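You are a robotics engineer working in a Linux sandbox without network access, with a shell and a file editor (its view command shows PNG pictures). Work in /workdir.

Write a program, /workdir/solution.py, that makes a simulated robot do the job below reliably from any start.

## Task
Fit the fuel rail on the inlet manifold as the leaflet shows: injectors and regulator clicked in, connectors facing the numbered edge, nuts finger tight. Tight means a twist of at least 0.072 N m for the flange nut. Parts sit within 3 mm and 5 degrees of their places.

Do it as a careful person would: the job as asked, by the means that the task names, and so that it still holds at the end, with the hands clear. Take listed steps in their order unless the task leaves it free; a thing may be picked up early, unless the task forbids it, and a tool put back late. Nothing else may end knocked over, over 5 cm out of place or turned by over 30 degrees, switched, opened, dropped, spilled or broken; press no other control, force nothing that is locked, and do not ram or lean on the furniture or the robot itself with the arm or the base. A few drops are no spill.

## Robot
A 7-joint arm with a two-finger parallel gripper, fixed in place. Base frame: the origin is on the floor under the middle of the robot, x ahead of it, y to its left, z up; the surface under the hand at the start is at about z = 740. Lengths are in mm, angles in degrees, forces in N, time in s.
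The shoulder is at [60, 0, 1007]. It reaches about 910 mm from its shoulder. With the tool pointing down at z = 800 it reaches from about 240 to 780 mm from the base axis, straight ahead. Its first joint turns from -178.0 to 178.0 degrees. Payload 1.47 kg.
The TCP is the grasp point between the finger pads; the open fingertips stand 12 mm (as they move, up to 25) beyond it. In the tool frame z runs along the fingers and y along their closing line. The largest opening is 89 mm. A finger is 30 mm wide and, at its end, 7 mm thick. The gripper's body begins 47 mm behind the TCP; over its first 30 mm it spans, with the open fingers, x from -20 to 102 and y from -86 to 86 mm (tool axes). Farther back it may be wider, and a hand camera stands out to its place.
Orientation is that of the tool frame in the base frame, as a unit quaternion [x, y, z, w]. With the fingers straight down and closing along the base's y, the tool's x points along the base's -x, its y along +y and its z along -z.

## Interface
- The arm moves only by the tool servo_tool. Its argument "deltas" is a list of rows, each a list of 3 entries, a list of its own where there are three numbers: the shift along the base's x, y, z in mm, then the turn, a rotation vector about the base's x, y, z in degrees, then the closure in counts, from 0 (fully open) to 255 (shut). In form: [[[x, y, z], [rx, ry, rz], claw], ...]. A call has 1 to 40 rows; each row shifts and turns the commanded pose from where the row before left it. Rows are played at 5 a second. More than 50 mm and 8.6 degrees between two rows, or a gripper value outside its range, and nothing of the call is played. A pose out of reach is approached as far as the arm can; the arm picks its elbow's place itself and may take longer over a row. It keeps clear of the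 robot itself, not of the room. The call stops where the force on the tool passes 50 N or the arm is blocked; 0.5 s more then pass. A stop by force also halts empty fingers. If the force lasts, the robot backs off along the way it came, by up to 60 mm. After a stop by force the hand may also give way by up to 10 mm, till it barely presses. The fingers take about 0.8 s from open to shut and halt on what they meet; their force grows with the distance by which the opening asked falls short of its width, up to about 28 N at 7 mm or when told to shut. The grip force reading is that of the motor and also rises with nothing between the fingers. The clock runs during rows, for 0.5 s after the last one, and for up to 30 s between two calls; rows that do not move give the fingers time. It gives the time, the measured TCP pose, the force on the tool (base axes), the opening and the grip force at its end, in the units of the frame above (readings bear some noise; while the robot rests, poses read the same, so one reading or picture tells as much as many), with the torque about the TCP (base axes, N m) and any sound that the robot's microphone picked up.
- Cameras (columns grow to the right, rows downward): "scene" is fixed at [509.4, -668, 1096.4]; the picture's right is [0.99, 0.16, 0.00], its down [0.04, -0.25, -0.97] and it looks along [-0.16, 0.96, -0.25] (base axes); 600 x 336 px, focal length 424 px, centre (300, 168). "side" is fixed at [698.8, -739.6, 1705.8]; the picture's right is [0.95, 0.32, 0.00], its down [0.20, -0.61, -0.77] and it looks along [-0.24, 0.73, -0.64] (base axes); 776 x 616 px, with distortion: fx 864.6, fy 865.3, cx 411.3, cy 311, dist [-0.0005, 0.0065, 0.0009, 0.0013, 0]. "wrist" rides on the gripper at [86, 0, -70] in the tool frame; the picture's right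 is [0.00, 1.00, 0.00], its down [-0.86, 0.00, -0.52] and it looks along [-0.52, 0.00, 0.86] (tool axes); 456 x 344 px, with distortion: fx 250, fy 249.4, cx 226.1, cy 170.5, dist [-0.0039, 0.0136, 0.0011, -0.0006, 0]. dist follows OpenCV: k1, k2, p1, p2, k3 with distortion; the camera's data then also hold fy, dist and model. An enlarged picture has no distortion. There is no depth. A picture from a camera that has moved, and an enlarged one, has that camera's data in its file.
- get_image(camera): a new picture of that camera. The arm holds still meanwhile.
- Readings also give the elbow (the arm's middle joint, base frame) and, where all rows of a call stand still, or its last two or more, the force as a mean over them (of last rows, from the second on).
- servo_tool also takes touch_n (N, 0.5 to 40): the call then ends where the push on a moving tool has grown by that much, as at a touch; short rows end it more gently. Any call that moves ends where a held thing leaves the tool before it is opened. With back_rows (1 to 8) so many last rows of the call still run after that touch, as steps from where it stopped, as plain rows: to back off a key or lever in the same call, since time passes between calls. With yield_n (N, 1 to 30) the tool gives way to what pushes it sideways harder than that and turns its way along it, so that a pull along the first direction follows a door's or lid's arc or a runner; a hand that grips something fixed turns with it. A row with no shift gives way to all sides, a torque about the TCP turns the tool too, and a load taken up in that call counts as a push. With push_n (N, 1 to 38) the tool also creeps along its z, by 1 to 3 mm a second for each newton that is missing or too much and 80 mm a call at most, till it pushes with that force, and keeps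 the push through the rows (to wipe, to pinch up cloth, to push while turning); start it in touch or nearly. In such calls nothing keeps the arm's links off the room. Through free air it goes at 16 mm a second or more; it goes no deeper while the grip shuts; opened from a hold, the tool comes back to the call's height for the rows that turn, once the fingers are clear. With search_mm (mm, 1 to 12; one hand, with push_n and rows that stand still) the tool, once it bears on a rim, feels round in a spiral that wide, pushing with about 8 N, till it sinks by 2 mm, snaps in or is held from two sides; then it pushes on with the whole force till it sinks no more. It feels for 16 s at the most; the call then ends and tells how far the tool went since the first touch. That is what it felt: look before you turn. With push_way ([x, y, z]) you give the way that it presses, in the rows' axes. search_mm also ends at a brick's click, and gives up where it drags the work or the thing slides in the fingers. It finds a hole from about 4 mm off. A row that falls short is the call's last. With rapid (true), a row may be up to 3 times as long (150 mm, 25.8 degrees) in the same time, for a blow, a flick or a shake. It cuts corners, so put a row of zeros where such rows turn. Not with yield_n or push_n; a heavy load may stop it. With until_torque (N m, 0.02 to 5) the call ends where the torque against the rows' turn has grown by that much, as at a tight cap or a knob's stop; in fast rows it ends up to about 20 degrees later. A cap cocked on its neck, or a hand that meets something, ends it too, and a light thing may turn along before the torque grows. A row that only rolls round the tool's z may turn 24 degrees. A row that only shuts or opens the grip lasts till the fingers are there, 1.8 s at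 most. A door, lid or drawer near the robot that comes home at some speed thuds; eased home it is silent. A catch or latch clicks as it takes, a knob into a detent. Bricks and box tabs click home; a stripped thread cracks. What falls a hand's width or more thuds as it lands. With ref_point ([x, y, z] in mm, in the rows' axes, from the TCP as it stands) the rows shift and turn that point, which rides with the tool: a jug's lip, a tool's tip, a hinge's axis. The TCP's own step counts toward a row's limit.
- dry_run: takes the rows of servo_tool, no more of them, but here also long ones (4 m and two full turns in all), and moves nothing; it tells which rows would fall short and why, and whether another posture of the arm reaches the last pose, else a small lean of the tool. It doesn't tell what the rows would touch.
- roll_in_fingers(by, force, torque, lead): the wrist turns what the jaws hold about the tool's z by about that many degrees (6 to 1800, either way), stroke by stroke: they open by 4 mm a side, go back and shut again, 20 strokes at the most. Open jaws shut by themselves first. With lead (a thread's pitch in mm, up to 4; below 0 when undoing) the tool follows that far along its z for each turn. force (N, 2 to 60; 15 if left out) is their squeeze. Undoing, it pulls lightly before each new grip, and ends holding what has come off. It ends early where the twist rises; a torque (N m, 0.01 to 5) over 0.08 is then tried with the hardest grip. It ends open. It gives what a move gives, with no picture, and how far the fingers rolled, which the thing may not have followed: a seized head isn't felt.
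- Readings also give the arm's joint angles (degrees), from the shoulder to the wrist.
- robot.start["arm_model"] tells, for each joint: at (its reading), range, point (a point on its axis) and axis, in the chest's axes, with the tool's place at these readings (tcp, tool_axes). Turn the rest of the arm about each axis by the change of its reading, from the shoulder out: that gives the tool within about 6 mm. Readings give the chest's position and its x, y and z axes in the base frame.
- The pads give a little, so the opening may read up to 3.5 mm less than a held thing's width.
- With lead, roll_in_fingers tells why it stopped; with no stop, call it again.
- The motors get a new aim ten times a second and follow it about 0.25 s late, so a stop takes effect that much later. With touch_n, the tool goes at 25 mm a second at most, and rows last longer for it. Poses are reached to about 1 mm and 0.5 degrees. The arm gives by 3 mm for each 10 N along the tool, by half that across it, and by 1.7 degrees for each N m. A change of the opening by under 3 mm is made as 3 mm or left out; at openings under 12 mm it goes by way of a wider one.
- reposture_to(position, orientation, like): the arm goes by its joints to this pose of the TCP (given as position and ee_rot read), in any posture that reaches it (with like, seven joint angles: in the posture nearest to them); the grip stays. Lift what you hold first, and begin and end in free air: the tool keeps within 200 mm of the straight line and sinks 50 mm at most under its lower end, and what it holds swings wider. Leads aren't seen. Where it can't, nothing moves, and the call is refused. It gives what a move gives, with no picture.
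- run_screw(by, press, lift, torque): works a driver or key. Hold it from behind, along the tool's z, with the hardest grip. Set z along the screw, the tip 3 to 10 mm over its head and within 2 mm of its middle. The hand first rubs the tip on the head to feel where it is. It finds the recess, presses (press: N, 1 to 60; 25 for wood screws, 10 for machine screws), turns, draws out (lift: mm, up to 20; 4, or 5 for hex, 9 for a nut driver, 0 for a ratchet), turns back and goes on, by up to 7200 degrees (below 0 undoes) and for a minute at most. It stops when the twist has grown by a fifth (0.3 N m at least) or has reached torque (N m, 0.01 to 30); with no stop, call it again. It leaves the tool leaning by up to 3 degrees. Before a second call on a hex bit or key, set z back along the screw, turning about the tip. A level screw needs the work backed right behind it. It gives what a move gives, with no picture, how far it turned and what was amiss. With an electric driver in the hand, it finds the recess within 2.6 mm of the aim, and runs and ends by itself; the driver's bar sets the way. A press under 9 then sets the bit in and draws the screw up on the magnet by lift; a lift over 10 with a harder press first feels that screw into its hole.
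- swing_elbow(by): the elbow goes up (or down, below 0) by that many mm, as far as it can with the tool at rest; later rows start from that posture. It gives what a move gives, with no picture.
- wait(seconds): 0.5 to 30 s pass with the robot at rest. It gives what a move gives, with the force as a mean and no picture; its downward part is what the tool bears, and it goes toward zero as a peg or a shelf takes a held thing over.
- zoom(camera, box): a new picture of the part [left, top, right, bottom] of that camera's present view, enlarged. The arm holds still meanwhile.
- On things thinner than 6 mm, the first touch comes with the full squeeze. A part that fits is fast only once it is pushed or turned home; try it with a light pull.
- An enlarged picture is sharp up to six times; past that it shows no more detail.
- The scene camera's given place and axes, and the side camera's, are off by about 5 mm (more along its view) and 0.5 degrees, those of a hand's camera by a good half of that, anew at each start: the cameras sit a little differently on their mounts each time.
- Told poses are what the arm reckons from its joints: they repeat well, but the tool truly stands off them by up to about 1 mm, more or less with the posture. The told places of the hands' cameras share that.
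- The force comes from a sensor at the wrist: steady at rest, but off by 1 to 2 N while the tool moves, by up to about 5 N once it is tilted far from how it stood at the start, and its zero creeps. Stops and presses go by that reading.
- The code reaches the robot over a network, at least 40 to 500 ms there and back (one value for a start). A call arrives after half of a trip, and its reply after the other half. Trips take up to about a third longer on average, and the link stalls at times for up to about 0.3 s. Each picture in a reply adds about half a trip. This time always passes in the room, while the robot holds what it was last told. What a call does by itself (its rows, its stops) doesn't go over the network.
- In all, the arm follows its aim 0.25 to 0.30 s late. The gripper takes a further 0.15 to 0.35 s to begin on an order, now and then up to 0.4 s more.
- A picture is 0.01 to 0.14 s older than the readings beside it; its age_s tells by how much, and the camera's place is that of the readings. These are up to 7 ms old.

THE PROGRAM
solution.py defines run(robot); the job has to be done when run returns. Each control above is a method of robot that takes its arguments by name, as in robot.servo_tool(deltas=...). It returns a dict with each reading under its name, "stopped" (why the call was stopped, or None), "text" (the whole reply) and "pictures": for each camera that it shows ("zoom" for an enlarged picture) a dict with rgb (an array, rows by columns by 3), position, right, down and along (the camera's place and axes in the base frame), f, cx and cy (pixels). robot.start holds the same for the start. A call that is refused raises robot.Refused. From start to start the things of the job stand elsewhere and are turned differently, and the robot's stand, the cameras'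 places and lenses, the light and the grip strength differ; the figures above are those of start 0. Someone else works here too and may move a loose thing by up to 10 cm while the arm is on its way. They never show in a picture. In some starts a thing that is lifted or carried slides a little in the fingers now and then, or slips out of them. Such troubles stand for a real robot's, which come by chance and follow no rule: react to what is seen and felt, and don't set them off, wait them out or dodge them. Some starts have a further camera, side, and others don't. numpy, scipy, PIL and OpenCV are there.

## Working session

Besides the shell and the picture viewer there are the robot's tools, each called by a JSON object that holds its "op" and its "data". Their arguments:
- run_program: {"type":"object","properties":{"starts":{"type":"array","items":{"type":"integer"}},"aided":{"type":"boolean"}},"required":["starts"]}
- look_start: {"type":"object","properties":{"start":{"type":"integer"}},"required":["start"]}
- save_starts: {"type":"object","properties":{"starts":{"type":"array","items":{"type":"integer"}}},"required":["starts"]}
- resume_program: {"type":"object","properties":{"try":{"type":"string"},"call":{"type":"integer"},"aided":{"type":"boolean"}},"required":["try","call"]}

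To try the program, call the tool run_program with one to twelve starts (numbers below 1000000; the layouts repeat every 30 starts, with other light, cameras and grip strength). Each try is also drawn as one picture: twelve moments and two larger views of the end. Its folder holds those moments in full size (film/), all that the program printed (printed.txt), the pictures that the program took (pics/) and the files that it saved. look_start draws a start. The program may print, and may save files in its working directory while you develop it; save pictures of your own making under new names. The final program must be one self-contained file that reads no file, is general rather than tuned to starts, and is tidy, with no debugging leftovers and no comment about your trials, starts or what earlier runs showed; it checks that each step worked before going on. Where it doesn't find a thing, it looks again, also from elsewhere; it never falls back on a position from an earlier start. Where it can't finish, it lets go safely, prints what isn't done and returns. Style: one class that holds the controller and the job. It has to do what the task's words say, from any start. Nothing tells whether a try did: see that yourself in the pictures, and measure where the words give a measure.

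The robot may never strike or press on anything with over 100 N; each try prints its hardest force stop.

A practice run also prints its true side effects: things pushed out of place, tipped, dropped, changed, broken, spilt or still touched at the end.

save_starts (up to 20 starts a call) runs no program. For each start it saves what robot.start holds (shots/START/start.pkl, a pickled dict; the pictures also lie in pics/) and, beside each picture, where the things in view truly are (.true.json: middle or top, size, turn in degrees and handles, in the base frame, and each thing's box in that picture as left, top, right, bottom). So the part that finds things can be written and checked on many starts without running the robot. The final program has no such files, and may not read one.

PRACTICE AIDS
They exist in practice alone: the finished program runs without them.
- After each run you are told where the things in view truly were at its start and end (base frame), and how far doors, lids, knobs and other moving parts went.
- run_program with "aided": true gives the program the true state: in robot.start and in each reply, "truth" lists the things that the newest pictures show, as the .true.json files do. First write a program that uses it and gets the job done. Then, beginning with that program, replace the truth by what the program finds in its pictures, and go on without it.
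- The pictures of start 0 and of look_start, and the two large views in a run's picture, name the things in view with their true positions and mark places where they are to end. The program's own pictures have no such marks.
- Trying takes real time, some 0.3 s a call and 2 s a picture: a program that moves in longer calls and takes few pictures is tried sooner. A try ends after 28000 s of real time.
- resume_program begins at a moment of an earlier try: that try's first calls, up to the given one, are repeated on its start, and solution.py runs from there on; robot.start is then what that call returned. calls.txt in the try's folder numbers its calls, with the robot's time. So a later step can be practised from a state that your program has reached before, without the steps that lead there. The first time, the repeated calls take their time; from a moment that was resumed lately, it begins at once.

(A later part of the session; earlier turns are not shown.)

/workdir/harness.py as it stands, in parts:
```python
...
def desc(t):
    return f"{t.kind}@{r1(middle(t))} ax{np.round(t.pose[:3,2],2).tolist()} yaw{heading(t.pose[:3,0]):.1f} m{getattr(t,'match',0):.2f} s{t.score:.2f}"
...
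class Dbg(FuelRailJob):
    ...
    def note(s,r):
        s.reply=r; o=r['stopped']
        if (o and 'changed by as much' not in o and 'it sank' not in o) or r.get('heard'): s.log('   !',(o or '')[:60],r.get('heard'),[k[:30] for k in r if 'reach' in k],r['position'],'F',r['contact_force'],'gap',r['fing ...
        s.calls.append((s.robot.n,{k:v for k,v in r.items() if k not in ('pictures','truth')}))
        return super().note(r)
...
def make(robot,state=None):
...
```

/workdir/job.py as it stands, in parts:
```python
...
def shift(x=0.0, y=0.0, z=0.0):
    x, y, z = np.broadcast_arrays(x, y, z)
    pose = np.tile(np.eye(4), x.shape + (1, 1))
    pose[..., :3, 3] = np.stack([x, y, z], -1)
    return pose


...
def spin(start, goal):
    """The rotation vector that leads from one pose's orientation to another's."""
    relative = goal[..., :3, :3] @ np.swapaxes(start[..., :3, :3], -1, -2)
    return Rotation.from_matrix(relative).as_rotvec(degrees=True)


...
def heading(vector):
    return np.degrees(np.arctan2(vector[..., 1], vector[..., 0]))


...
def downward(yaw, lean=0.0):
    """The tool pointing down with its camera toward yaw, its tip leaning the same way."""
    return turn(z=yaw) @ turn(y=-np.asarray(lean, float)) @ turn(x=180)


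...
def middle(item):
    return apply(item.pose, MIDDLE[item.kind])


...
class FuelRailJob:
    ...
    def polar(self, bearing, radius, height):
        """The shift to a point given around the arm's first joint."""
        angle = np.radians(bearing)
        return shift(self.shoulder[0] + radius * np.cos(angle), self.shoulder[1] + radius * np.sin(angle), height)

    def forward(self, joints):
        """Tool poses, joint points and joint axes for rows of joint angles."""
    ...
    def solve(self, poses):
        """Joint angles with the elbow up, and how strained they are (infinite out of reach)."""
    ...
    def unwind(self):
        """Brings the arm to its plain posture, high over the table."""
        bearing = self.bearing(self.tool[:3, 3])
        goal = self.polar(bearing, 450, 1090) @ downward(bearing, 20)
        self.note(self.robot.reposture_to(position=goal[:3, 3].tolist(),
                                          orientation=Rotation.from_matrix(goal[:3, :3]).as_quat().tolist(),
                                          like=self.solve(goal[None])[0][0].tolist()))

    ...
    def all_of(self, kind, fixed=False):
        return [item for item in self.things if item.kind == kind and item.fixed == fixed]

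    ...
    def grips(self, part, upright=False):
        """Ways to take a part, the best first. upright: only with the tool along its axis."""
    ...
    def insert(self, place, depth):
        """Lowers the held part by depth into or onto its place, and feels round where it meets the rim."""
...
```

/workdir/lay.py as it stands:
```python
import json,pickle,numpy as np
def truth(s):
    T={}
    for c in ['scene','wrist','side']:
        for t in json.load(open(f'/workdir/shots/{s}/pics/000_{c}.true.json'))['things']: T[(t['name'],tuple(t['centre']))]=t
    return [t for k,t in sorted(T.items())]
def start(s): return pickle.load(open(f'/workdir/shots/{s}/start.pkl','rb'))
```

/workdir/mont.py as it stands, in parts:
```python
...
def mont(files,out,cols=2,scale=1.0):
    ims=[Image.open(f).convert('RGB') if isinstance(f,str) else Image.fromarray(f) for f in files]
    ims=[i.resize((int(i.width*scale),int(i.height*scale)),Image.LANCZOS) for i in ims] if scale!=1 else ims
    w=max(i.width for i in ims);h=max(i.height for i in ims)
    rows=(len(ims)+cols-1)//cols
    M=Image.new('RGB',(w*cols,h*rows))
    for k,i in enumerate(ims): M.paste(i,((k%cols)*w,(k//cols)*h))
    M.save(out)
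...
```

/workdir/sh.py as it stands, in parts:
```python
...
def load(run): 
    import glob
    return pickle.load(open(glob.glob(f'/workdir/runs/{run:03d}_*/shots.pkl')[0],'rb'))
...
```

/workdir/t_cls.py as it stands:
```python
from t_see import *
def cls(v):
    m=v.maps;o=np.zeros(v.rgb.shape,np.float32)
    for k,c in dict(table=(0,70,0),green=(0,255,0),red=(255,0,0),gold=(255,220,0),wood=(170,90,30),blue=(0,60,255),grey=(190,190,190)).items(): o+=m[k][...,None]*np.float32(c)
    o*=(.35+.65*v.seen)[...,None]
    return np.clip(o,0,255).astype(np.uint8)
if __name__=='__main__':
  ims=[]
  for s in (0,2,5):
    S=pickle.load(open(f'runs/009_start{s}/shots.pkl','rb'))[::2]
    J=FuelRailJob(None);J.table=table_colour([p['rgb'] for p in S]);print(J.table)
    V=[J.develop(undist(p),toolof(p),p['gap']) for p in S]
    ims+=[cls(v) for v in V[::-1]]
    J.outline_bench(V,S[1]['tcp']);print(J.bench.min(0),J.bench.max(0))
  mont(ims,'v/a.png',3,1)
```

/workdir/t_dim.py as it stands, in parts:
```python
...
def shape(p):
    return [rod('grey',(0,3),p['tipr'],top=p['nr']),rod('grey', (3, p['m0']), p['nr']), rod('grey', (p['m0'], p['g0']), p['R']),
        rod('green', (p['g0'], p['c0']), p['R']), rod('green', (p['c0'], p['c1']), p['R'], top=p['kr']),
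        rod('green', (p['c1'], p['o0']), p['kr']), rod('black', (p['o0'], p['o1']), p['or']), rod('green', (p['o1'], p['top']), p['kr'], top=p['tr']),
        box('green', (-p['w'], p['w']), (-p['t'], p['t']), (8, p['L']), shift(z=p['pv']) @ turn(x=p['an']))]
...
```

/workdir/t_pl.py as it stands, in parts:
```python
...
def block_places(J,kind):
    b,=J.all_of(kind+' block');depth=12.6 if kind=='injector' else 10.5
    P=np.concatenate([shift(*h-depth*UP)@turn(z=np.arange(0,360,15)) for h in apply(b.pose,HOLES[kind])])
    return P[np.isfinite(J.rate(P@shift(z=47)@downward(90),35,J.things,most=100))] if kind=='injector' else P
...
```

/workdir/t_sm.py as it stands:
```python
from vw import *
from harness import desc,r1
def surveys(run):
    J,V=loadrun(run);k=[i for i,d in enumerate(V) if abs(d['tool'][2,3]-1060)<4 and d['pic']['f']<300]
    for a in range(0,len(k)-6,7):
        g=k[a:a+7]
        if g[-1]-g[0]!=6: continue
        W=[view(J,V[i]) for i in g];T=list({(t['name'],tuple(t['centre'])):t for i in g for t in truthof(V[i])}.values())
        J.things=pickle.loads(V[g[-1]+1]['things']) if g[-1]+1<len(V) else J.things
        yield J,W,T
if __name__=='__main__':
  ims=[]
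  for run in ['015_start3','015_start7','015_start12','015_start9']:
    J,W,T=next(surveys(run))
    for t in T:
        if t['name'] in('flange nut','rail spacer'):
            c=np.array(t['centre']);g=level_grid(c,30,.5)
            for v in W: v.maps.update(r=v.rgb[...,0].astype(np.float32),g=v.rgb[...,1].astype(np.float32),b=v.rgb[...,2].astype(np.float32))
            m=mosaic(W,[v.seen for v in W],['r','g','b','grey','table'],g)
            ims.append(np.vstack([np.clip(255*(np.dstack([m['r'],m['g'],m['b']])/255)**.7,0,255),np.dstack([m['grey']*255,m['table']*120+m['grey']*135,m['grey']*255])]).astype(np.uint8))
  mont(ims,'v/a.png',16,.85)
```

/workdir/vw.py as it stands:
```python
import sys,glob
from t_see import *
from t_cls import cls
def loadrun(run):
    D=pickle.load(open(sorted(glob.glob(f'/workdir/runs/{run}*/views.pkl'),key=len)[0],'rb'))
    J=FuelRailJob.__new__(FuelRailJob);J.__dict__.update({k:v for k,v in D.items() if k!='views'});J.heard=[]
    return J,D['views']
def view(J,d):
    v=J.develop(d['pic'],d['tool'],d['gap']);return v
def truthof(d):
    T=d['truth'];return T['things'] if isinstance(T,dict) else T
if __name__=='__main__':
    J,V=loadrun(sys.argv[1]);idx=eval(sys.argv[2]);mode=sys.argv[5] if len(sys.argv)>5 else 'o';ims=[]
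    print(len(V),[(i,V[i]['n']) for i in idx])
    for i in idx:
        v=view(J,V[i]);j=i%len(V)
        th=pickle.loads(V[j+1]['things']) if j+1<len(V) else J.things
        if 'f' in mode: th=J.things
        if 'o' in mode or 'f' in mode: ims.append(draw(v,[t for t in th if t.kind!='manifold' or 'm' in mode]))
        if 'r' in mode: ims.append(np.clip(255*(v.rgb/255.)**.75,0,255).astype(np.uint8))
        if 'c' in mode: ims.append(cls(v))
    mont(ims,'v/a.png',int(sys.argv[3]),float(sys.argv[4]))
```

```bash
cd /workdir && python3 - <<'E'
from vw import *
from harness import r1,desc
for run,ns in(('018_start1',range(1030,1046)),('018_start2',range(940,958)),('018_start0',range(727,733))):
    J,V=loadrun(run);print(run)
    for n,c in J.calls:
        if n in ns:
            T=shift(*c['position']);T[:3,:3]=Rotation.from_quat(c['ee_rot']).as_matrix()
            print(n,np.round(c['position']).tolist(),np.int32(c['joint angles']).tolist(),np.int32(J.solve(T[None])[0][0]).tolist(),np.int32(c['elbow']).tolist(),(c['stopped'] or '')[:20],[k[:40] for k in c if 'reach' in k])
E
```

```text
018_start1
1030 [37.0, 530.0, 871.0] [77, 18, 16, 111, -6, 51, -1] [92, 17, 0, 111, 0, 51, -5] [75, 139, 1269]  []
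1031 [-28.0, 562.0, 812.0] [92, 31, 18, 105, -52, 54, -50] [108, 29, 0, 106, -41, 48, -56] [35, 194, 1230]  []
1032 [-28.0, 564.0, 794.0] [92, 33, 17, 105, -53, 53, -49] [108, 31, 0, 106, -42, 47, -54] [35, 202, 1224]  []
1033 [-28.0, 563.0, 772.0] [92, 36, 17, 104, -54, 52, -47] [108, 34, 0, 105, -43, 45, -53] [34, 212, 1214]  []
1034 [-28.0, 563.0, 773.0] [92, 36, 17, 104, -54, 52, -47] [108, 34, 0, 105, -43, 45, -53] [34, 212, 1214]  []
1036 [-28.0, 563.0, 812.0] [91, 31, 19, 105, -51, 55, -51] [108, 30, 0, 106, -40, 49, -56] [36, 195, 1230]  []
1037 [92.0, 549.0, 823.0] [108, 61, -8, 58, -34, 103, 137] [104, 61, 0, 57, -39, 106, 139] [-23, 271, 1099]  []
1039 [91.0, 550.0, 800.0] [108, 64, -8, 57, -33, 102, 137] [104, 64, 0, 56, -39, 104, 140] [-23, 275, 1084] stopped in row 12: t []
1040 [91.0, 551.0, 791.0] [108, 66, -8, 55, -33, 102, 138] [104, 66, 0, 55, -39, 105, 140] [-23, 277, 1077]  []
1041 [91.0, 551.0, 790.0] [108, 65, -8, 56, -33, 102, 138] [104, 65, 0, 55, -39, 104, 140] [-23, 276, 1079]  []
1042 [91.0, 551.0, 809.0] [108, 63, -8, 57, -33, 103, 137] [104, 63, 0, 56, -39, 105, 140] [-22, 273, 1090] stopped in row 4: th []
1043 [91.0, 551.0, 808.0] [108, 63, -8, 57, -33, 103, 137] [104, 63, 0, 56, -39, 105, 140] [-22, 273, 1090]  []
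1044 [91.0, 551.0, 808.0] [108, 63, -8, 57, -33, 103, 137] [104, 63, 0, 56, -39, 105, 140] [-22, 273, 1090]  []
1045 [91.0, 551.0, 811.0] [108, 63, -8, 57, -33, 103, 137] [104, 63, 0, 56, -39, 105, 140] [-23, 273, 1092] stopped in row 2: th []
018_start2
940 [526.0, 206.0, 932.0] [11, 3, 16, 121, -17, 46, 62] [27, 3, 0, 121, -15, 46, 61] [123, 28, 1295]  []
941 [525.0, 207.0, 972.0] [11, 0, 16, 118, -14, 52, 59] [28, 0, 0, 118, -14, 52, 59] [110, 26, 1299]  []
942 [525.0, 207.0, 972.0] [11, 0, 16, 118, -14, 52, 59] [28, 0, 0, 118, -14, 52, 59] [110, 26, 1299]  []
943 [616.0, 167.0, 1060.0] [6, -1, 10, 115, 0, 34, 0] [16, -1, 0, 115, 0, 34, 0] [101, 13, 1300]  []
945 [441.0, 437.0, 1060.0] [22, -2, 26, 116, 1, 34, 0] [48, -1, 0, 115, 0, 34, 0] [85, 35, 1301]  []
946 [442.0, 437.0, 1060.0] [22, -2, 26, 115, 1, 34, 0] [48, -1, 0, 115, 0, 34, 0] [85, 36, 1300]  ['out of reach, approached as far as the a']
948 [153.0, 572.0, 1060.0] [38, -2, 41, 115, 2, 35, -1] [80, -1, 0, 115, 0, 35, 0] [58, 43, 1301]  []
949 [153.0, 572.0, 1060.0] [38, -2, 41, 115, 2, 35, -1] [80, -1, 0, 115, 0, 35, 0] [58, 43, 1301]  ['out of reach, approached as far as the a']
951 [-166.0, 534.0, 1060.0] [70, -2, 42, 115, 2, 35, -2] [112, -1, 0, 115, 0, 35, 0] [36, 37, 1301]  []
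952 [-165.0, 535.0, 1060.0] [70, -2, 42, 115, 3, 35, -2] [112, -1, 0, 115, 0, 35, 0] [36, 37, 1301]  ['out of reach, approached as far as the a']
954 [-165.0, 535.0, 1060.0] [70, -2, 42, 115, 3, 35, -2] [112, -1, 0, 115, 0, 35, 0] [36, 37, 1301] stopped in row 2: th []
955 [-165.0, 535.0, 1060.0] [70, -2, 42, 115, 3, 35, -2] [112, -1, 0, 115, 0, 35, 0] [36, 37, 1301]  []
956 [-165.0, 535.0, 1060.0] [70, -2, 42, 115, 3, 35, -2] [112, -1, 0, 115, 0, 35, 0] [36, 37, 1301]  []
957 [-165.0, 534.0, 1062.0] [70, -2, 42, 115, 3, 35, -2] [112, -1, 0, 115, 0, 35, 0] [36, 37, 1301] stopped in row 2: th []
018_start0
727 [99.0, 578.0, 1060.0] [47, -2, 38, 115, 2, 35, -1] [86, -1, 0, 115, 0, 34, 0] [56, 44, 1301]  []
728 [99.0, 578.0, 1060.0] [47, -2, 38, 115, 2, 35, -1] [86, -1, 0, 115, 0, 34, 0] [55, 43, 1301]  ['out of reach, approached as far as the a']
730 [-205.0, 515.0, 1060.0] [172, -3, -54, 115, -4, 35, 2] [117, -1, 0, 116, 0, 34, 0] [52, 44, 1301]  ['out of reach, approached as far as the a']
731 [-204.0, 515.0, 1060.0] [172, -3, -54, 115, -4, 35, 2] [117, -1, 0, 115, 0, 34, 0] [52, 44, 1301]  ['out of reach, approached as far as the a']
732 [-204.0, 515.0, 1060.0] [172, -3, -54, 115, -4, 35, 2] [117, -1, 0, 115, 0, 34, 0] [52, 44, 1301]  []
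```

```bash
cd /workdir && ls runs/018_start1/film | tail -4; python3 - <<'E'
import glob,cv2,numpy as np
ims=[]
for r in('018_start1','018_start2'):
    f=sorted(glob.glob(f'runs/{r}/film/*'));print(f[-3:]);im=cv2.imread(f[-1]);ims.append(cv2.resize(im,(700,int(700*im.shape[0]/im.shape[1]))))
cv2.imwrite('v/a.png',np.clip(255*(np.hstack(ims)/255)**.7,0,255).astype(np.uint8))
from vw import *
for run,n0 in (('018_start1',1042),('018_start2',954)):
  J,V=loadrun(run)
  for n,c in J.calls:
    if n==n0: print({k:v for k,v in c.items() if k not in('text','chest axes')})
E
```

```text
08_1245s.png
09_1618s.png
10_2001s.png
11_2372s.png
['runs/018_start1/film/09_1618s.png', 'runs/018_start1/film/10_2001s.png', 'runs/018_start1/film/11_2372s.png']
['runs/018_start2/film/09_1313s.png', 'runs/018_start2/film/10_1691s.png', 'runs/018_start2/film/11_2074s.png']
{'stopped': "stopped in row 4: the arm was blocked (arm near the robot's body); the commanded pose is now the measured one", 'time': 2329.9, 'position': [90.7, 551.3, 809.3], 'ee_rot': [0.838, -0.225, 0.48, 0.13], 'contact_force': [-1.1, -0.4, 2.5], 'moment': [0.18, 0.17, 0.15], 'finger_gap': 52.0, 'gripper_force': 0.0, 'joint angles': [108.5, 63.7, -8.6, 57.4, -33.5, 103.0, 137.6], 'elbow': [-22.9, 273.4, 1090.0], "joints allow a turn about the tool's z of": [0.0, -320.0], 'chest position': [-0.1, 0.1, 1007.1], 'stops so far': 1, 'stopped in row 4': "the arm was blocked (arm near the robot's body); the commanded pose is now the measured one"}
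{'stopped': "stopped in row 2: the arm was blocked (arm near the robot's body); the commanded pose is now the measured one", 'time': 2052.3, 'position': [-164.9, 534.7, 1060.3], 'ee_rot': [0.533, 0.803, 0.147, -0.223], 'contact_force': [0.5, 0.9, 1.1], 'moment': [-0.2, 0.04, 0.08], 'finger_gap': 88.8, 'gripper_force': 0.0, 'joint angles': [70.3, -2.3, 42.0, 115.7, 3.0, 35.1, -2.1], 'elbow': [36.0, 37.1, 1301.1], "joints allow a turn about the tool's z of": [60.0, -170.0], 'chest position': [0.0, -0.2, 1006.9], 'stops so far': 1, 'stopped in row 2': "the arm was blocked (arm near the robot's body); the commanded pose is now the measured one"}
```

View /workdir/v/a.png

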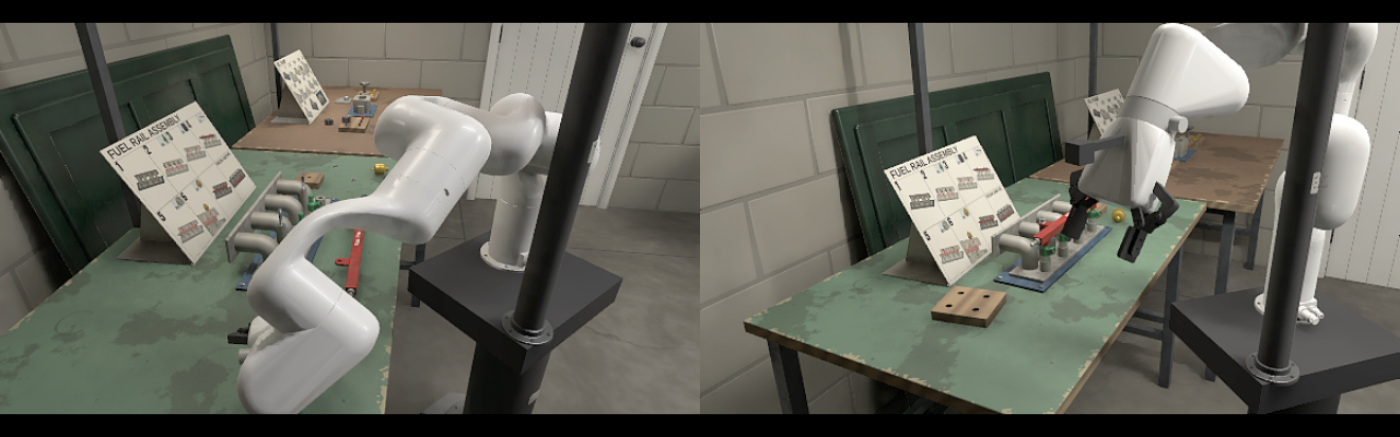

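```bash
cd /workdir && python3 - <<'E'
from t_pl import *
from lay import truth
B=sorted([(round(float(heading(np.array(t['centre'])-[60,0,0]))),s,t['name'][5:9]) for s in range(30) for t in truth(s) if 'leaf' not in t['name']]);print(B[:4],B[-8:])
J,V=loadrun('018_start5');d=[d for d in V if d['n']==141][0];J.things=pickle.loads(d['things']);J.held=None;J.misses=[]
for t in J.things:
    if 'inj' in t.kind: print(desc(t),np.round(t.pose[:3,1],2))
p=min(J.all_of('injector'),key=lambda t:middle(t)[1]);P=block_places(J,'injector');print(len(P))
G=J.grips(p);carry=P@inv(p.pose);print(len(G))
til=np.degrees(np.arccos([-carry[0,2]@g.tool[:,2] for g in G]))
for w in (37.4,21,12,67): print(w,sorted({(round(t),round(g.cost/5)*5) for g,t in zip(G,til) if g.width==w})[:8])
E
cat > solution.py <<'E'
import sys; sys.path.insert(0,'/workdir')
from harness import *
def run(robot):
    J=make(robot);J.unwind()
    for r,z,lean in((580,1060,31),(390,1060,24),(450,800,0),(560,800,0),(700,780,0),(330,780,0)):
        G=J.polar(85,r,max(z,950))@downward(85,lean+(15 if r>650 else 0))
        J.note(robot.reposture_to(position=G[:3,3].tolist(),orientation=Rotation.from_matrix(G[:3,:3]).as_quat().tolist(),like=J.solve(G[None])[0][0].tolist()))
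        rows=[];here=J.tool
        for b in [85]+list(range(88,140,2)):
            g=J.polar(b,r,z)@downward(b,lean);rows.append([(g-here)[:3,3].tolist(),spin(here,g).tolist(),0]);here=g
        o=robot.dry_run(deltas=rows);print(r,z,J.reply['joint angles'],o['text'][:330].replace('\n',' | '))
    G=J.polar(85,420,1100)@downward(100,75)
    J.note(robot.reposture_to(position=G[:3,3].tolist(),orientation=Rotation.from_matrix(G[:3,:3]).as_quat().tolist()))
E
```

```text
[(-69, 16, 'e nu'), (-62, 10, 'spac'), (-60, 27, 'e nu'), (-59, 17, 'spac')] [(86, 14, 'inje'), (87, 9, 'inje'), (87, 19, 'inje'), (87, 28, 'inje'), (88, 19, 'inje'), (90, 28, 'inje'), (91, 14, 'inje'), (92, 1, 'inje')]
injector block@[431.3, 513.8, 751.0] ax[0.0, 0.0, 1.0] yaw3.4 m0.86 s0.83 [-0.06  1.   -0.  ]
injector@[305.4, 539.6, 751.3] ax[-0.38, -0.92, 0.0] yaw157.4 m0.73 s0.55 [-0.47  0.19 -0.86]
injector@[344.9, 526.8, 751.2] ax[0.12, 0.99, 0.05] yaw-6.8 m0.72 s0.57 [-0.    0.05 -1.  ]
injector@[520.9, 295.3, 805.8] ax[0.0, -0.0, 1.0] yaw-89.5 m0.00 s0.84 [ 1.    0.01 -0.  ]
injector@[432.4, -332.5, 750.6] ax[0.63, 0.78, 0.0] yaw141.2 m0.00 s1.00 [ 0.77 -0.62  0.13]
89
374
37.4 [(83, 15), (83, 20), (90, 15), (90, 20), (97, 15), (97, 20)]
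21 [(48, 20), (48, 25), (60, 15), (60, 20), (60, 25), (68, 15), (68, 20), (68, 25)]
12 []
67 [(90, 10), (90, 15), (90, 20), (90, 25), (90, 30)]
```

{"op": "run_program", "data": {"starts": [1], "aided": true}}

```text
start 1: the program ran to its end; ended at 24 s after 14 calls; force stops 0; side effects: none; picture: runs/019_start1/film.png
truly, at the start (base frame, mm): fuel rail middle [293.0, 283.0, 762.0], turned -41.0 degrees; rail spacer middle [588.0, 398.0, 750.0], turned 92.0 degrees; rail spacer middle [485.0, 94.0, 750.0], turned -135.0 degrees; fuel injector middle [45.0, 542.0, 750.0], turned -74.0 degrees; fuel injector middle [325.0, 334.0, 751.0], turned -92.0 degrees; fuel injector middle [316.0, 578.0, 757.0], turned 108.0 degrees; fuel injector middle [206.0, 240.0, 750.0], turned -113.0 degrees; pressure regulator middle [615.0, -67.0, 761.0], turned 55.0 degrees; flange nut middle [622.0, 32.0, 745.0], turned -56.0 degrees; flange nut middle [754.0, 13.0, 745.0], turned -99.0 degrees
truly, at the end (base frame, mm): fuel rail middle [293.0, 283.0, 762.0], turned -41.0 degrees; rail spacer middle [588.0, 398.0, 750.0], turned 92.0 degrees; rail spacer middle [485.0, 94.0, 750.0], turned -135.0 degrees; fuel injector middle [45.0, 542.0, 750.0], turned -74.0 degrees; fuel injector middle [325.0, 334.0, 751.0], turned -92.0 degrees; fuel injector middle [316.0, 578.0, 757.0], turned 108.0 degrees; fuel injector middle [206.0, 240.0, 750.0], turned -113.0 degrees; pressure regulator middle [615.0, -67.0, 761.0], turned 55.0 degrees; flange nut middle [622.0, 32.0, 745.0], turned -56.0 degrees; flange nut middle [754.0, 13.0, 745.0], turned -99.0 degrees; injector block middle [102.0, 487.0, 751.0], turned -50.0 degrees
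580 1060 [78.1, -1.8, 6.7, 115.7, 0.2, 35.1, -0.3] would fall short: row 17, 18, 19, 20, 21, 22, 23, 24, 25, 26, 27 (row 17: the arm would meet the robot's body; short by 10.0 mm and 1.0 degrees; another posture of the arm reaches the last pose)
390 1060 [82.6, -36.0, 2.1, 142.0, 1.6, 50.1, -1.1] would fall short: row 19, 20, 21, 22, 23, 24, 25, 26, 27 (row 19: the arm would meet the robot's body; short by 7.0 mm and 1.0 degrees; no clear posture reaches the last pose from here; it does with the tool turned by [29.0, 3.0, -9.0] degrees about the base axes)
450 800 [80.8, -2.7, 4.2, 122.8, 0.1, 59.8, -0.1] every row is in reach
560 800 [83.1, 17.8, 2.3, 96.9, -0.9, 65.1, 0.7] every row is in reach
700 780 [82.7, 35.9, 3.4, 74.0, -2.5, 55.2, 1.2] every row is in reach
330 780 [82.3, -26.2, 2.4, 144.8, 1.4, 61.5, -1.3] would fall short: row 17, 18, 19, 20, 21, 22, 23, 24, 25, 26, 27 (row 17: the arm would meet the robot's body; short by 12.0 mm and 2.0 degrees; another posture of the arm reaches the last pose)
```

```bash
cd /workdir && python3 - <<'E'
import cv2,numpy as np,json
ims=[]
for s in (0,1,2,7):
    im=cv2.imread(f'shots/{s}/pics/000_scene.png');ims.append(im);j=json.load(open(f'shots/{s}/pics/000_scene.json'));print(s,{k:j[k] for k in ('position','along') if k in j})
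cv2.imwrite('v/a.png',np.clip(255*(np.vstack([np.hstack(ims[:2]),np.hstack(ims[2:])])/255)**.7,0,255).astype(np.uint8))
E
```

```text
0 {'position': [509.4, -668.0, 1096.4], 'along': [-0.1577, 0.9556, -0.2491]}
1 {'position': [-383.0, 767.8, 1289.4], 'along': [0.7064, -0.5163, -0.4843]}
2 {'position': [-732.9, 788.2, 1319.4], 'along': [0.8914, -0.2994, -0.3404]}
7 {'position': [259.5, -210.7, 1846.8], 'along': [0.1731, 0.2257, -0.9587]}
```

View /workdir/v/a.png

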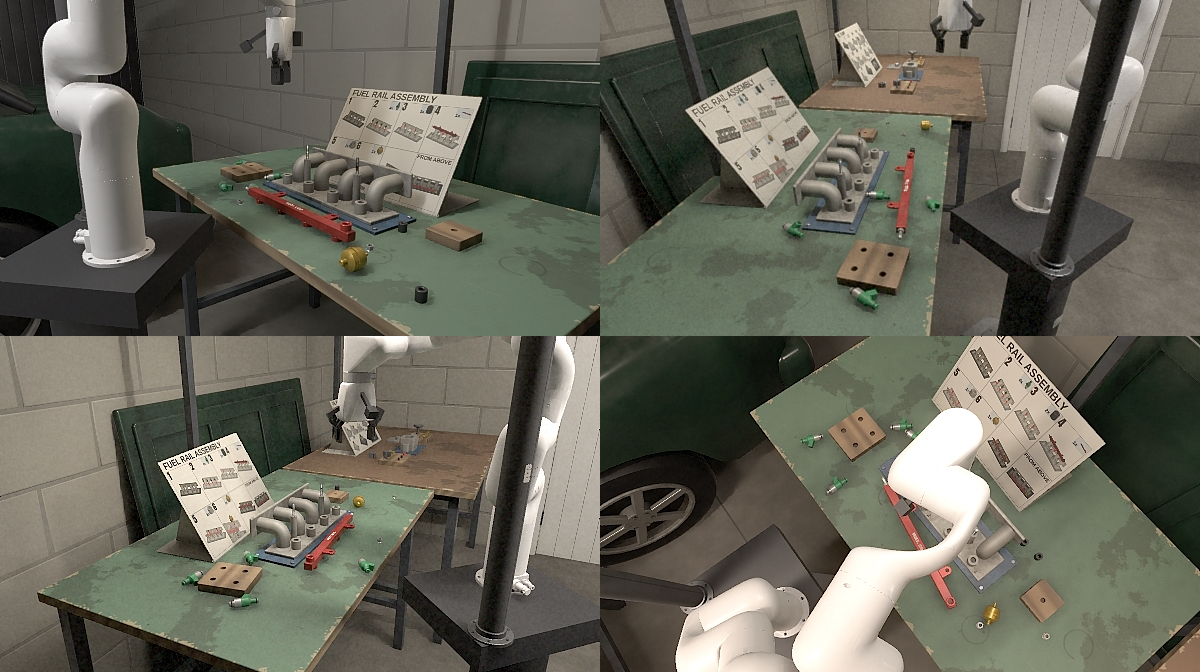

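```bash
cd /workdir && python3 - <<'E'
from vw import *
import json
def ray(s,u,v):
    j=json.load(open(f'shots/{s}/pics/000_scene.json'));return np.array(j['position']),np.array(j['along'])+np.array(j['right'])*(u-j['cx'])/j['f']+np.array(j['down'])*(v-j['cy'])/j['f']
for s,u,v in((1,450,266),(2,490,302),(7,100,260)):
    o,d=ray(s,u,v);p=o+d*(742-o[2])/d[2];print(s,p.round())
J,V=loadrun('018_start1');print(J.arm['point'].round().tolist())
pole=np.array([-130,130])
def show(q,tag):
    T,P,A=J.forward(np.array([q],float));P=P[0];A=A[0]
    print(tag,[np.int32(P[i]).tolist() for i in(2,3,4,6)],np.round(A[3],2))
show([108.5,63.7,-8.6,57.4,-33.5,103,137.6],'blk');show([70.3,-2.3,42,115.7,3,35,-2],'blk');show([111,-1.8,6.7,115.7,0,35,0],'edge');show([119,-36,2,142,0,50,0],'edge');show([115,-26,2,145,0,61,0],'edge');show([134,-2.7,4,122.8,0,60,0],'free?')
E
```

```text
1 [-113.  181.  742.]
2 [-105.  169.  742.]
7 [-107.  168.  742.]
[[60.0, 0.0, 0.0], [60.0, 0.0, 0.0], [14.0, -198.0, 211.0], [60.0, -184.0, 234.0], [370.0, -51.0, 328.0], [370.0, -51.0, 328.0], [436.0, -13.0, 232.0]]
blk [[-23, 249, 1136], [-23, 273, 1090], [-93, 600, 982], [-20, 616, 884]] [-0.96 -0.25 -0.13]
blk [[55, -10, 1299], [35, 37, 1301], [-92, 357, 1233], [-135, 464, 1189]] [-0.93 -0.38 -0.03]
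edge [[63, -8, 1299], [38, 37, 1301], [-121, 343, 1233], [-174, 445, 1189]] [-0.89 -0.46 -0.  ]
edge [[143, -150, 1244], [121, -114, 1274], [-57, 187, 1255], [-111, 281, 1197]] [-0.86 -0.51 -0.02]
edge [[114, -116, 1270], [92, -74, 1293], [-58, 227, 1195], [-90, 295, 1098]] [-0.89 -0.45 -0.02]
free? [[69, -9, 1299], [30, 25, 1302], [-218, 249, 1197], [-274, 300, 1100]] [-0.67 -0.74 -0.  ]
```

```bash
cd /workdir && for s in 0 5 2; do sed -n '/>> fit_regulator/,$p' runs/018_start$s/log.txt | grep -E "find_ring|standing|ins |press|pull|snap|in_hand" | head -$((s==2?2:13)) | cut -c1-150; echo; done; python3 - <<'E'
from vw import *
ims=[]
for run,n0 in(('018_start0',621),('018_start2',845),('018_start5',970)):
    J,V=loadrun(run);I=[i for i,d in enumerate(V) if n0<=d['n']<=n0+11 and d['pic']['f']>300][:4];print(run,[(i,V[i]['n']) for i in I])
    for i in I: ims.append(np.clip(255*(V[i]['pic']['rgb']/255.)**.7,0,255).astype(np.uint8))
mont(ims,'v/a.png',5,.6)
E
```

```text
[625 1677s] find_ring None
[630 1682s] standing None T[-24.0, -211.7, -131.4] y43 t90
[654 1726s] find_ring None
[661 1734s] standing None T[-24.0, -211.7, -131.4] y43 t90
[685 1776s] find_ring None
[690 1782s] standing None T[-24.0, -211.7, -131.4] y43 t90
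[712 1824s] find_ring None
[717 1829s] standing None T[-24.0, -211.7, -131.4] y43 t90
[757 1902s] find_ring None
[764 1909s] standing None T[-24.0, -211.7, -131.4] y43 t90
[786 1950s] find_ring None
[791 1955s] standing None T[-24.0, -211.7, -131.4] y43 t90
[814 1997s] find_ring None

[938 2098s] find_ring [-0.3, 1.1, 0.0]
[952 2132s] in_hand T[-0.6, 0.4, 0.0] y176 t90 vs y178 t90 #207
[975 2176s] find_ring None
[980 2182s] standing None T[131.0, -77.2, -129.3] y1 t77
[1003 2219s] find_ring None
[1008 2224s] standing None T[131.0, -77.2, -129.3] y1 t77
[1030 2263s] find_ring [-0.8, 0.8, 0.0]
[1044 2294s] in_hand T[-0.1, -2.0, -0.6] y1 t77 vs y-51 t78 #239
[1060 2332s] in_hand T[-0.2, -0.2, -0.4] y114 t77 vs y89 t80 #242
[1063 2342s] in_hand T[-0.3, -1.1, 0.1] y-80 t3 vs y-90 t0 #243
[1064 2345s]   ins [0.3 0.2 0.4] [ 0.  -0.  -0.1] [0.3, 0.8, 0.4]
[1071 2354s] standing regulator@[600.1, -180.3, 780.1] ax[0.0, 0.0, 1.0] yaw-90.4 m0.00 s0.80 T[-0.1, -0.7, 1.9] y-80 t0
[1078 2369s] in_hand T[0.1, -0.5, 2.9] y-80 t0 vs y-90 t0 #246

[849 1901s] find_ring None
[854 1905s] standing None T[67.3, -105.9, -130.1] y-29 t90

018_start0 [(140, 621), (141, 623), (142, 625), (143, 628)]
018_start2 [(197, 845), (198, 847), (199, 849), (200, 852)]
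018_start5 [(215, 975), (216, 978), (217, 980)]
```

View /workdir/v/a.png

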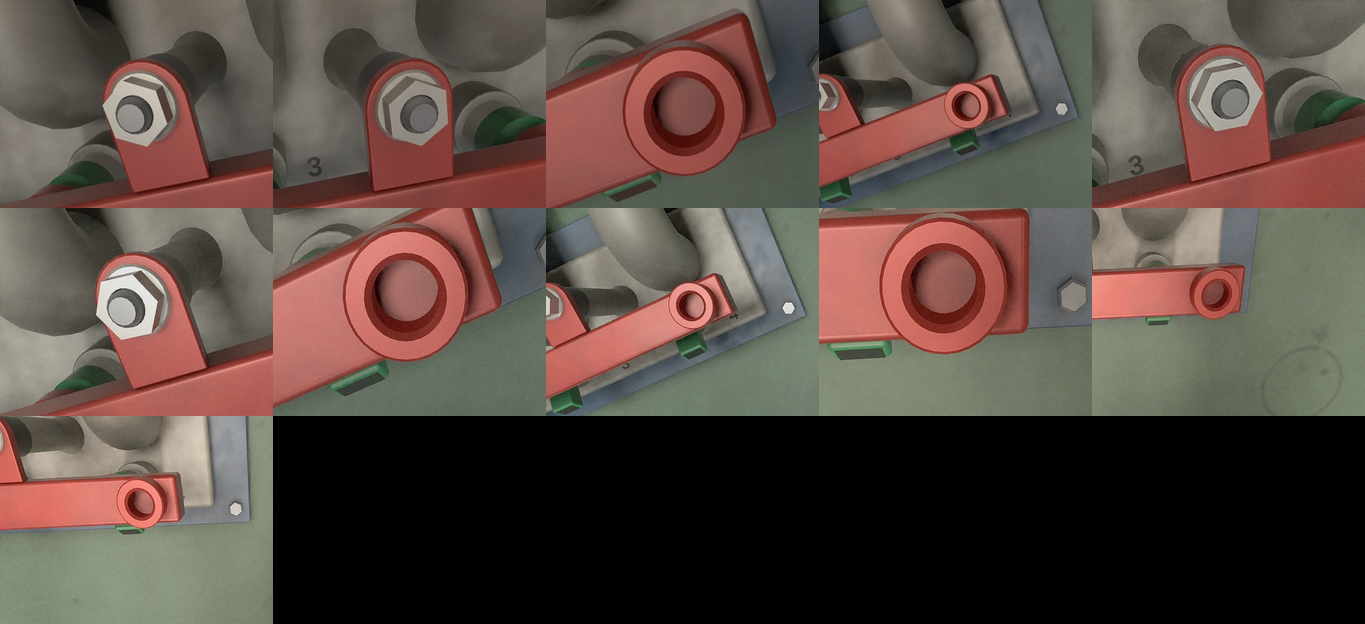

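```bash
cd /workdir && tail -9 runs/018_start5/log.txt | cut -c1-150; tail -7 runs/018_start0/log.txt | cut -c1-150; grep -h -E "rolled|tight" runs/018_start[025]/log.txt | cut -c1-150 | sed 's/the twist at the wrist rose to the torque asked for/TW/; s/: the torque grew.*one//'; grep -h -B3 "left the tool\|thud" runs/018_start*/log.txt | grep -v "^--" | grep -v "plan\|exam" | cut -c1-170; cat > t_slip.py <<'E'
import re,sys,glob,numpy as np
for f in sorted(sum([glob.glob(f'runs/{r}*/log.txt') for r in sys.argv[1:]],[])):
    L=open(f).read().split('\n');o=[];first=None;n=0;kind=''
    for i,l in enumerate(L):
        m=re.match(r'\[(\d+) .*in_hand T\[(.*)\] y(\S+) t(\S+) vs y(\S+) t(\S+) #(\d+)',l)
        if not m: continue
        e=np.array(eval(m[2]));dy=float(m[3])-float(m[5]);dt=float(m[4])-float(m[6])
        if '] take' in L[i+1]: n+=1;kind=L[i+1].split()[3][:3]+L[i+1].split()[7];first=e;continue
        if np.linalg.norm(e)>2.6 or abs(dt)>4: o.append(f'{m[1]}:{kind} {e.tolist()} dt{dt:.0f} #{m[7]}')
    print(f[5:-8],n,'takes',sum('slipped' in l for l in L),'drops',o)
E
python3 t_slip.py 018
```

```text
[1078 2369s] take regulator gap 41.2 w 42 cost 2.3 z [-0.0, -0.0, -1.0] err [-0.9, -0.1, 0.4]
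[1082 2374s] in_hand T[0.5, -0.7, 2.3] y-69 t0 vs y-75 t0 #247
[1083 2378s]   ins [0.6 0.2 6.3] [ 0.1 -0.  -0.2] [-0.3, 1.7, -0.5]
[1084 2381s]   ins [ 0.5  0.8 -1.4] [-0.  -0.3  0.1] [-2.7, 2.1, 7.0]
[1085 2386s]    !  snap [] [519.7, -17.2, 901.4] F [-3.6, 1.5, 20.4] gap 41.6
[1085 2386s]   press True [-0.3  0.  -1.1] [-0.2 -0.8  0.1] [-3.6, 1.5, 20.4] [-0.12, 0.01, 0.07]
[1087 2388s]   pull True [0. 0. 0.] [-0.2, 1.2, -0.6]
[1095 2397s] standing regulator@[521.1, -16.8, 889.6] ax[0.0, 0.0, 1.0] yaw-79.3 m0.00 s0.84 T[-0.1, -1.2, 2.4] y-70 t0
[1095 2397s]   off [ 0.8  1.2 -1.8] 0.0
[949 2242s]   ins [-0.2  0.3  5.6] [0.1 0.  0.1] [-0.3, 0.2, -0.6]
[950 2245s]   ins [-0.6  0.1 -2. ] [ 0.1 -0.1  0.1] [0.3, 0.0, 4.4]
[951 2250s]    !  snap [] [521.6, 213.4, 901.1] F [-2.6, -1.5, 20.4] gap 41.3
[951 2250s]   press True [ 0.   0.3 -1.6] [-0.  -0.7 -0.2] [-2.6, -1.5, 20.4] [0.14, 0.12, -0.02]
[953 2253s]   pull True [0. 0. 0.] [0.2, -0.5, -0.9]
[960 2262s] standing regulator@[522.1, 213.7, 889.9] ax[0.0, 0.0, 1.0] yaw-48.2 m0.00 s0.78 T[0.9, 0.3, 2.1] y131 t0
[960 2262s]   off [-0.1  0.7 -2.5] 0.0
[577 1362s]   rolled 1040.0 None [ 0.5  1.3 -2.6]
[578 1422s]   rolled 1940.0 None [ 0.3  0.4 -6.6]
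[579 1455s]   rolled 2145.0 TW [ 1.   1.2 -8. ]
[581 1458s]   tight stopped in row 3 12.7 [0.21, 0.16, -0.02]
[612 1568s]   rolled 1060.0 None [-0.4  0.1 -2.2]
[613 1628s]   rolled 1950.0 None [ 0.1  0.1 -4.9]
[614 1663s]   rolled 2181.0 TW [-0.2 -0.1 -6.1]
[616 1665s]   tight stopped in row 3 13.2 [0.07, 0.22, 0.0]
[802 1595s]   rolled 1040.0 None [-0.2 -0.3 -4.3]
[803 1656s]   rolled 1940.0 None [ 0.  -0.1 -8.1]
[804 1691s]   rolled 2171.0 TW [ 0.   0.2 -8.2]
[806 1693s]   tight stopped in row 3 12.7 [-0.08, 0.12, -0.04]
[836 1796s]   rolled 1060.0 None [-0.6  0.1 -3.8]
[837 1856s]   rolled 1960.0 None [-0.6 -0.2 -7.5]
[838 1889s]   rolled 2165.0 TW [-0.8 -0.1 -8.9]
[840 1891s]   tight stopped in row 3 12.7 [-0.06, -0.01, -0.04]
[892 1796s]   rolled 1060.0 None [ 0.8  0.3 -3.5]
[893 1855s]   rolled 1960.0 None [ 0.5  0.4 -7.1]
[894 1888s]   rolled 2168.0 TW [ 0.8  0.7 -7.3]
[896 1890s]   tight stopped in row 3 12.7 [-0.13, -0.03, -0.06]
[925 1995s]   rolled 1050.0 None [ 0.1 -0.2 -6.6]
[926 2064s]   rolled 2130.0 None [  0.6  -0.1 -10.4]
[927 2086s]   rolled 2230.0 TW [  0.4  -0.3 -10.3]
[929 2088s]   tight stopped in row 2 12.7 [-0.16, -0.03, 0.09]
[304 685s] in_hand T[-0.0, -0.3, 0.1] y107 t90 vs y107 t90 #76
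[304 685s] take injector gap 66.7 w 67 cost 11.2 z [0.0, 0.0, -1.0] err [-0.3, 0.5, 0.8]
[305 687s]    ! stopped in row 4: the held thing left the tool; the commande None [] [229.1, 596.6, 803.6] F [-0.1, -0.9, 0.2] gap 37.3
[388 888s] in_hand T[-0.3, -0.7, 0.3] y-75 t90 vs y-74 t90 #97
[388 888s] take injector gap 37.3 w 37.4 cost 9.4 z [-0.14, 0.07, -0.99] err [0.2, 0.3, 0.3]
[391 894s]    ! stopped in row 6: the held thing left the tool; the commande None [] [221.8, 584.3, 807.6] F [0.2, -0.6, 0.4] gap 6.9
[679 1317s] in_hand T[-0.4, -1.4, -0.0] y172 t0 vs y0 t0 #156
[679 1317s] take spacer gap 17.6 w 19 cost 3.7 z [0.0, 0.0, -1.0] err [0.6, -0.2, 0.8]
[681 1320s]    ! stopped in row 5: the held thing left the tool; the commande None [] [559.3, 156.9, 887.5] F [0.4, 0.3, 0.8] gap 0.0
[738 1412s] in_hand T[-0.8, 0.2, -0.2] y139 t0 vs y139 t0 #173
[738 1412s] take rail gap 22.8 w 22 cost 12.4 z [0.0, 0.0, -1.0] err [-0.0, -0.0, -0.1]
[740 1416s]    ! stopped in row 4: the held thing left the tool; the commande None [] [360.1, 352.1, 934.8] F [0.0, 0.5, 1.2] gap 0.0
[952 2132s] in_hand T[-0.6, 0.4, 0.0] y176 t90 vs y178 t90 #207
[952 2132s] take regulator gap 42.0 w 42 cost 5.3 z [0.02, 0.77, -0.64] err [0.2, -0.2, 0.3]
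[954 2140s]    ! stopped in row 23: the held thing left the tool; the command None [] [619.9, -165.7, 841.2] F [-0.1, 0.8, 0.5] gap 0.0
018_start0 28 takes 0 drops []
018_start1 42 takes 2 drops []
018_start2 34 takes 2 drops ['716:spa19 [-0.1, -0.9, -0.0] dt179 #168', '776:rai22 [1.4, -3.0, 0.0] dt0 #184']
018_start5 41 takes 1 drops ['758:inj21 [-1.3, -1.1, -3.2] dt5 #165']
```

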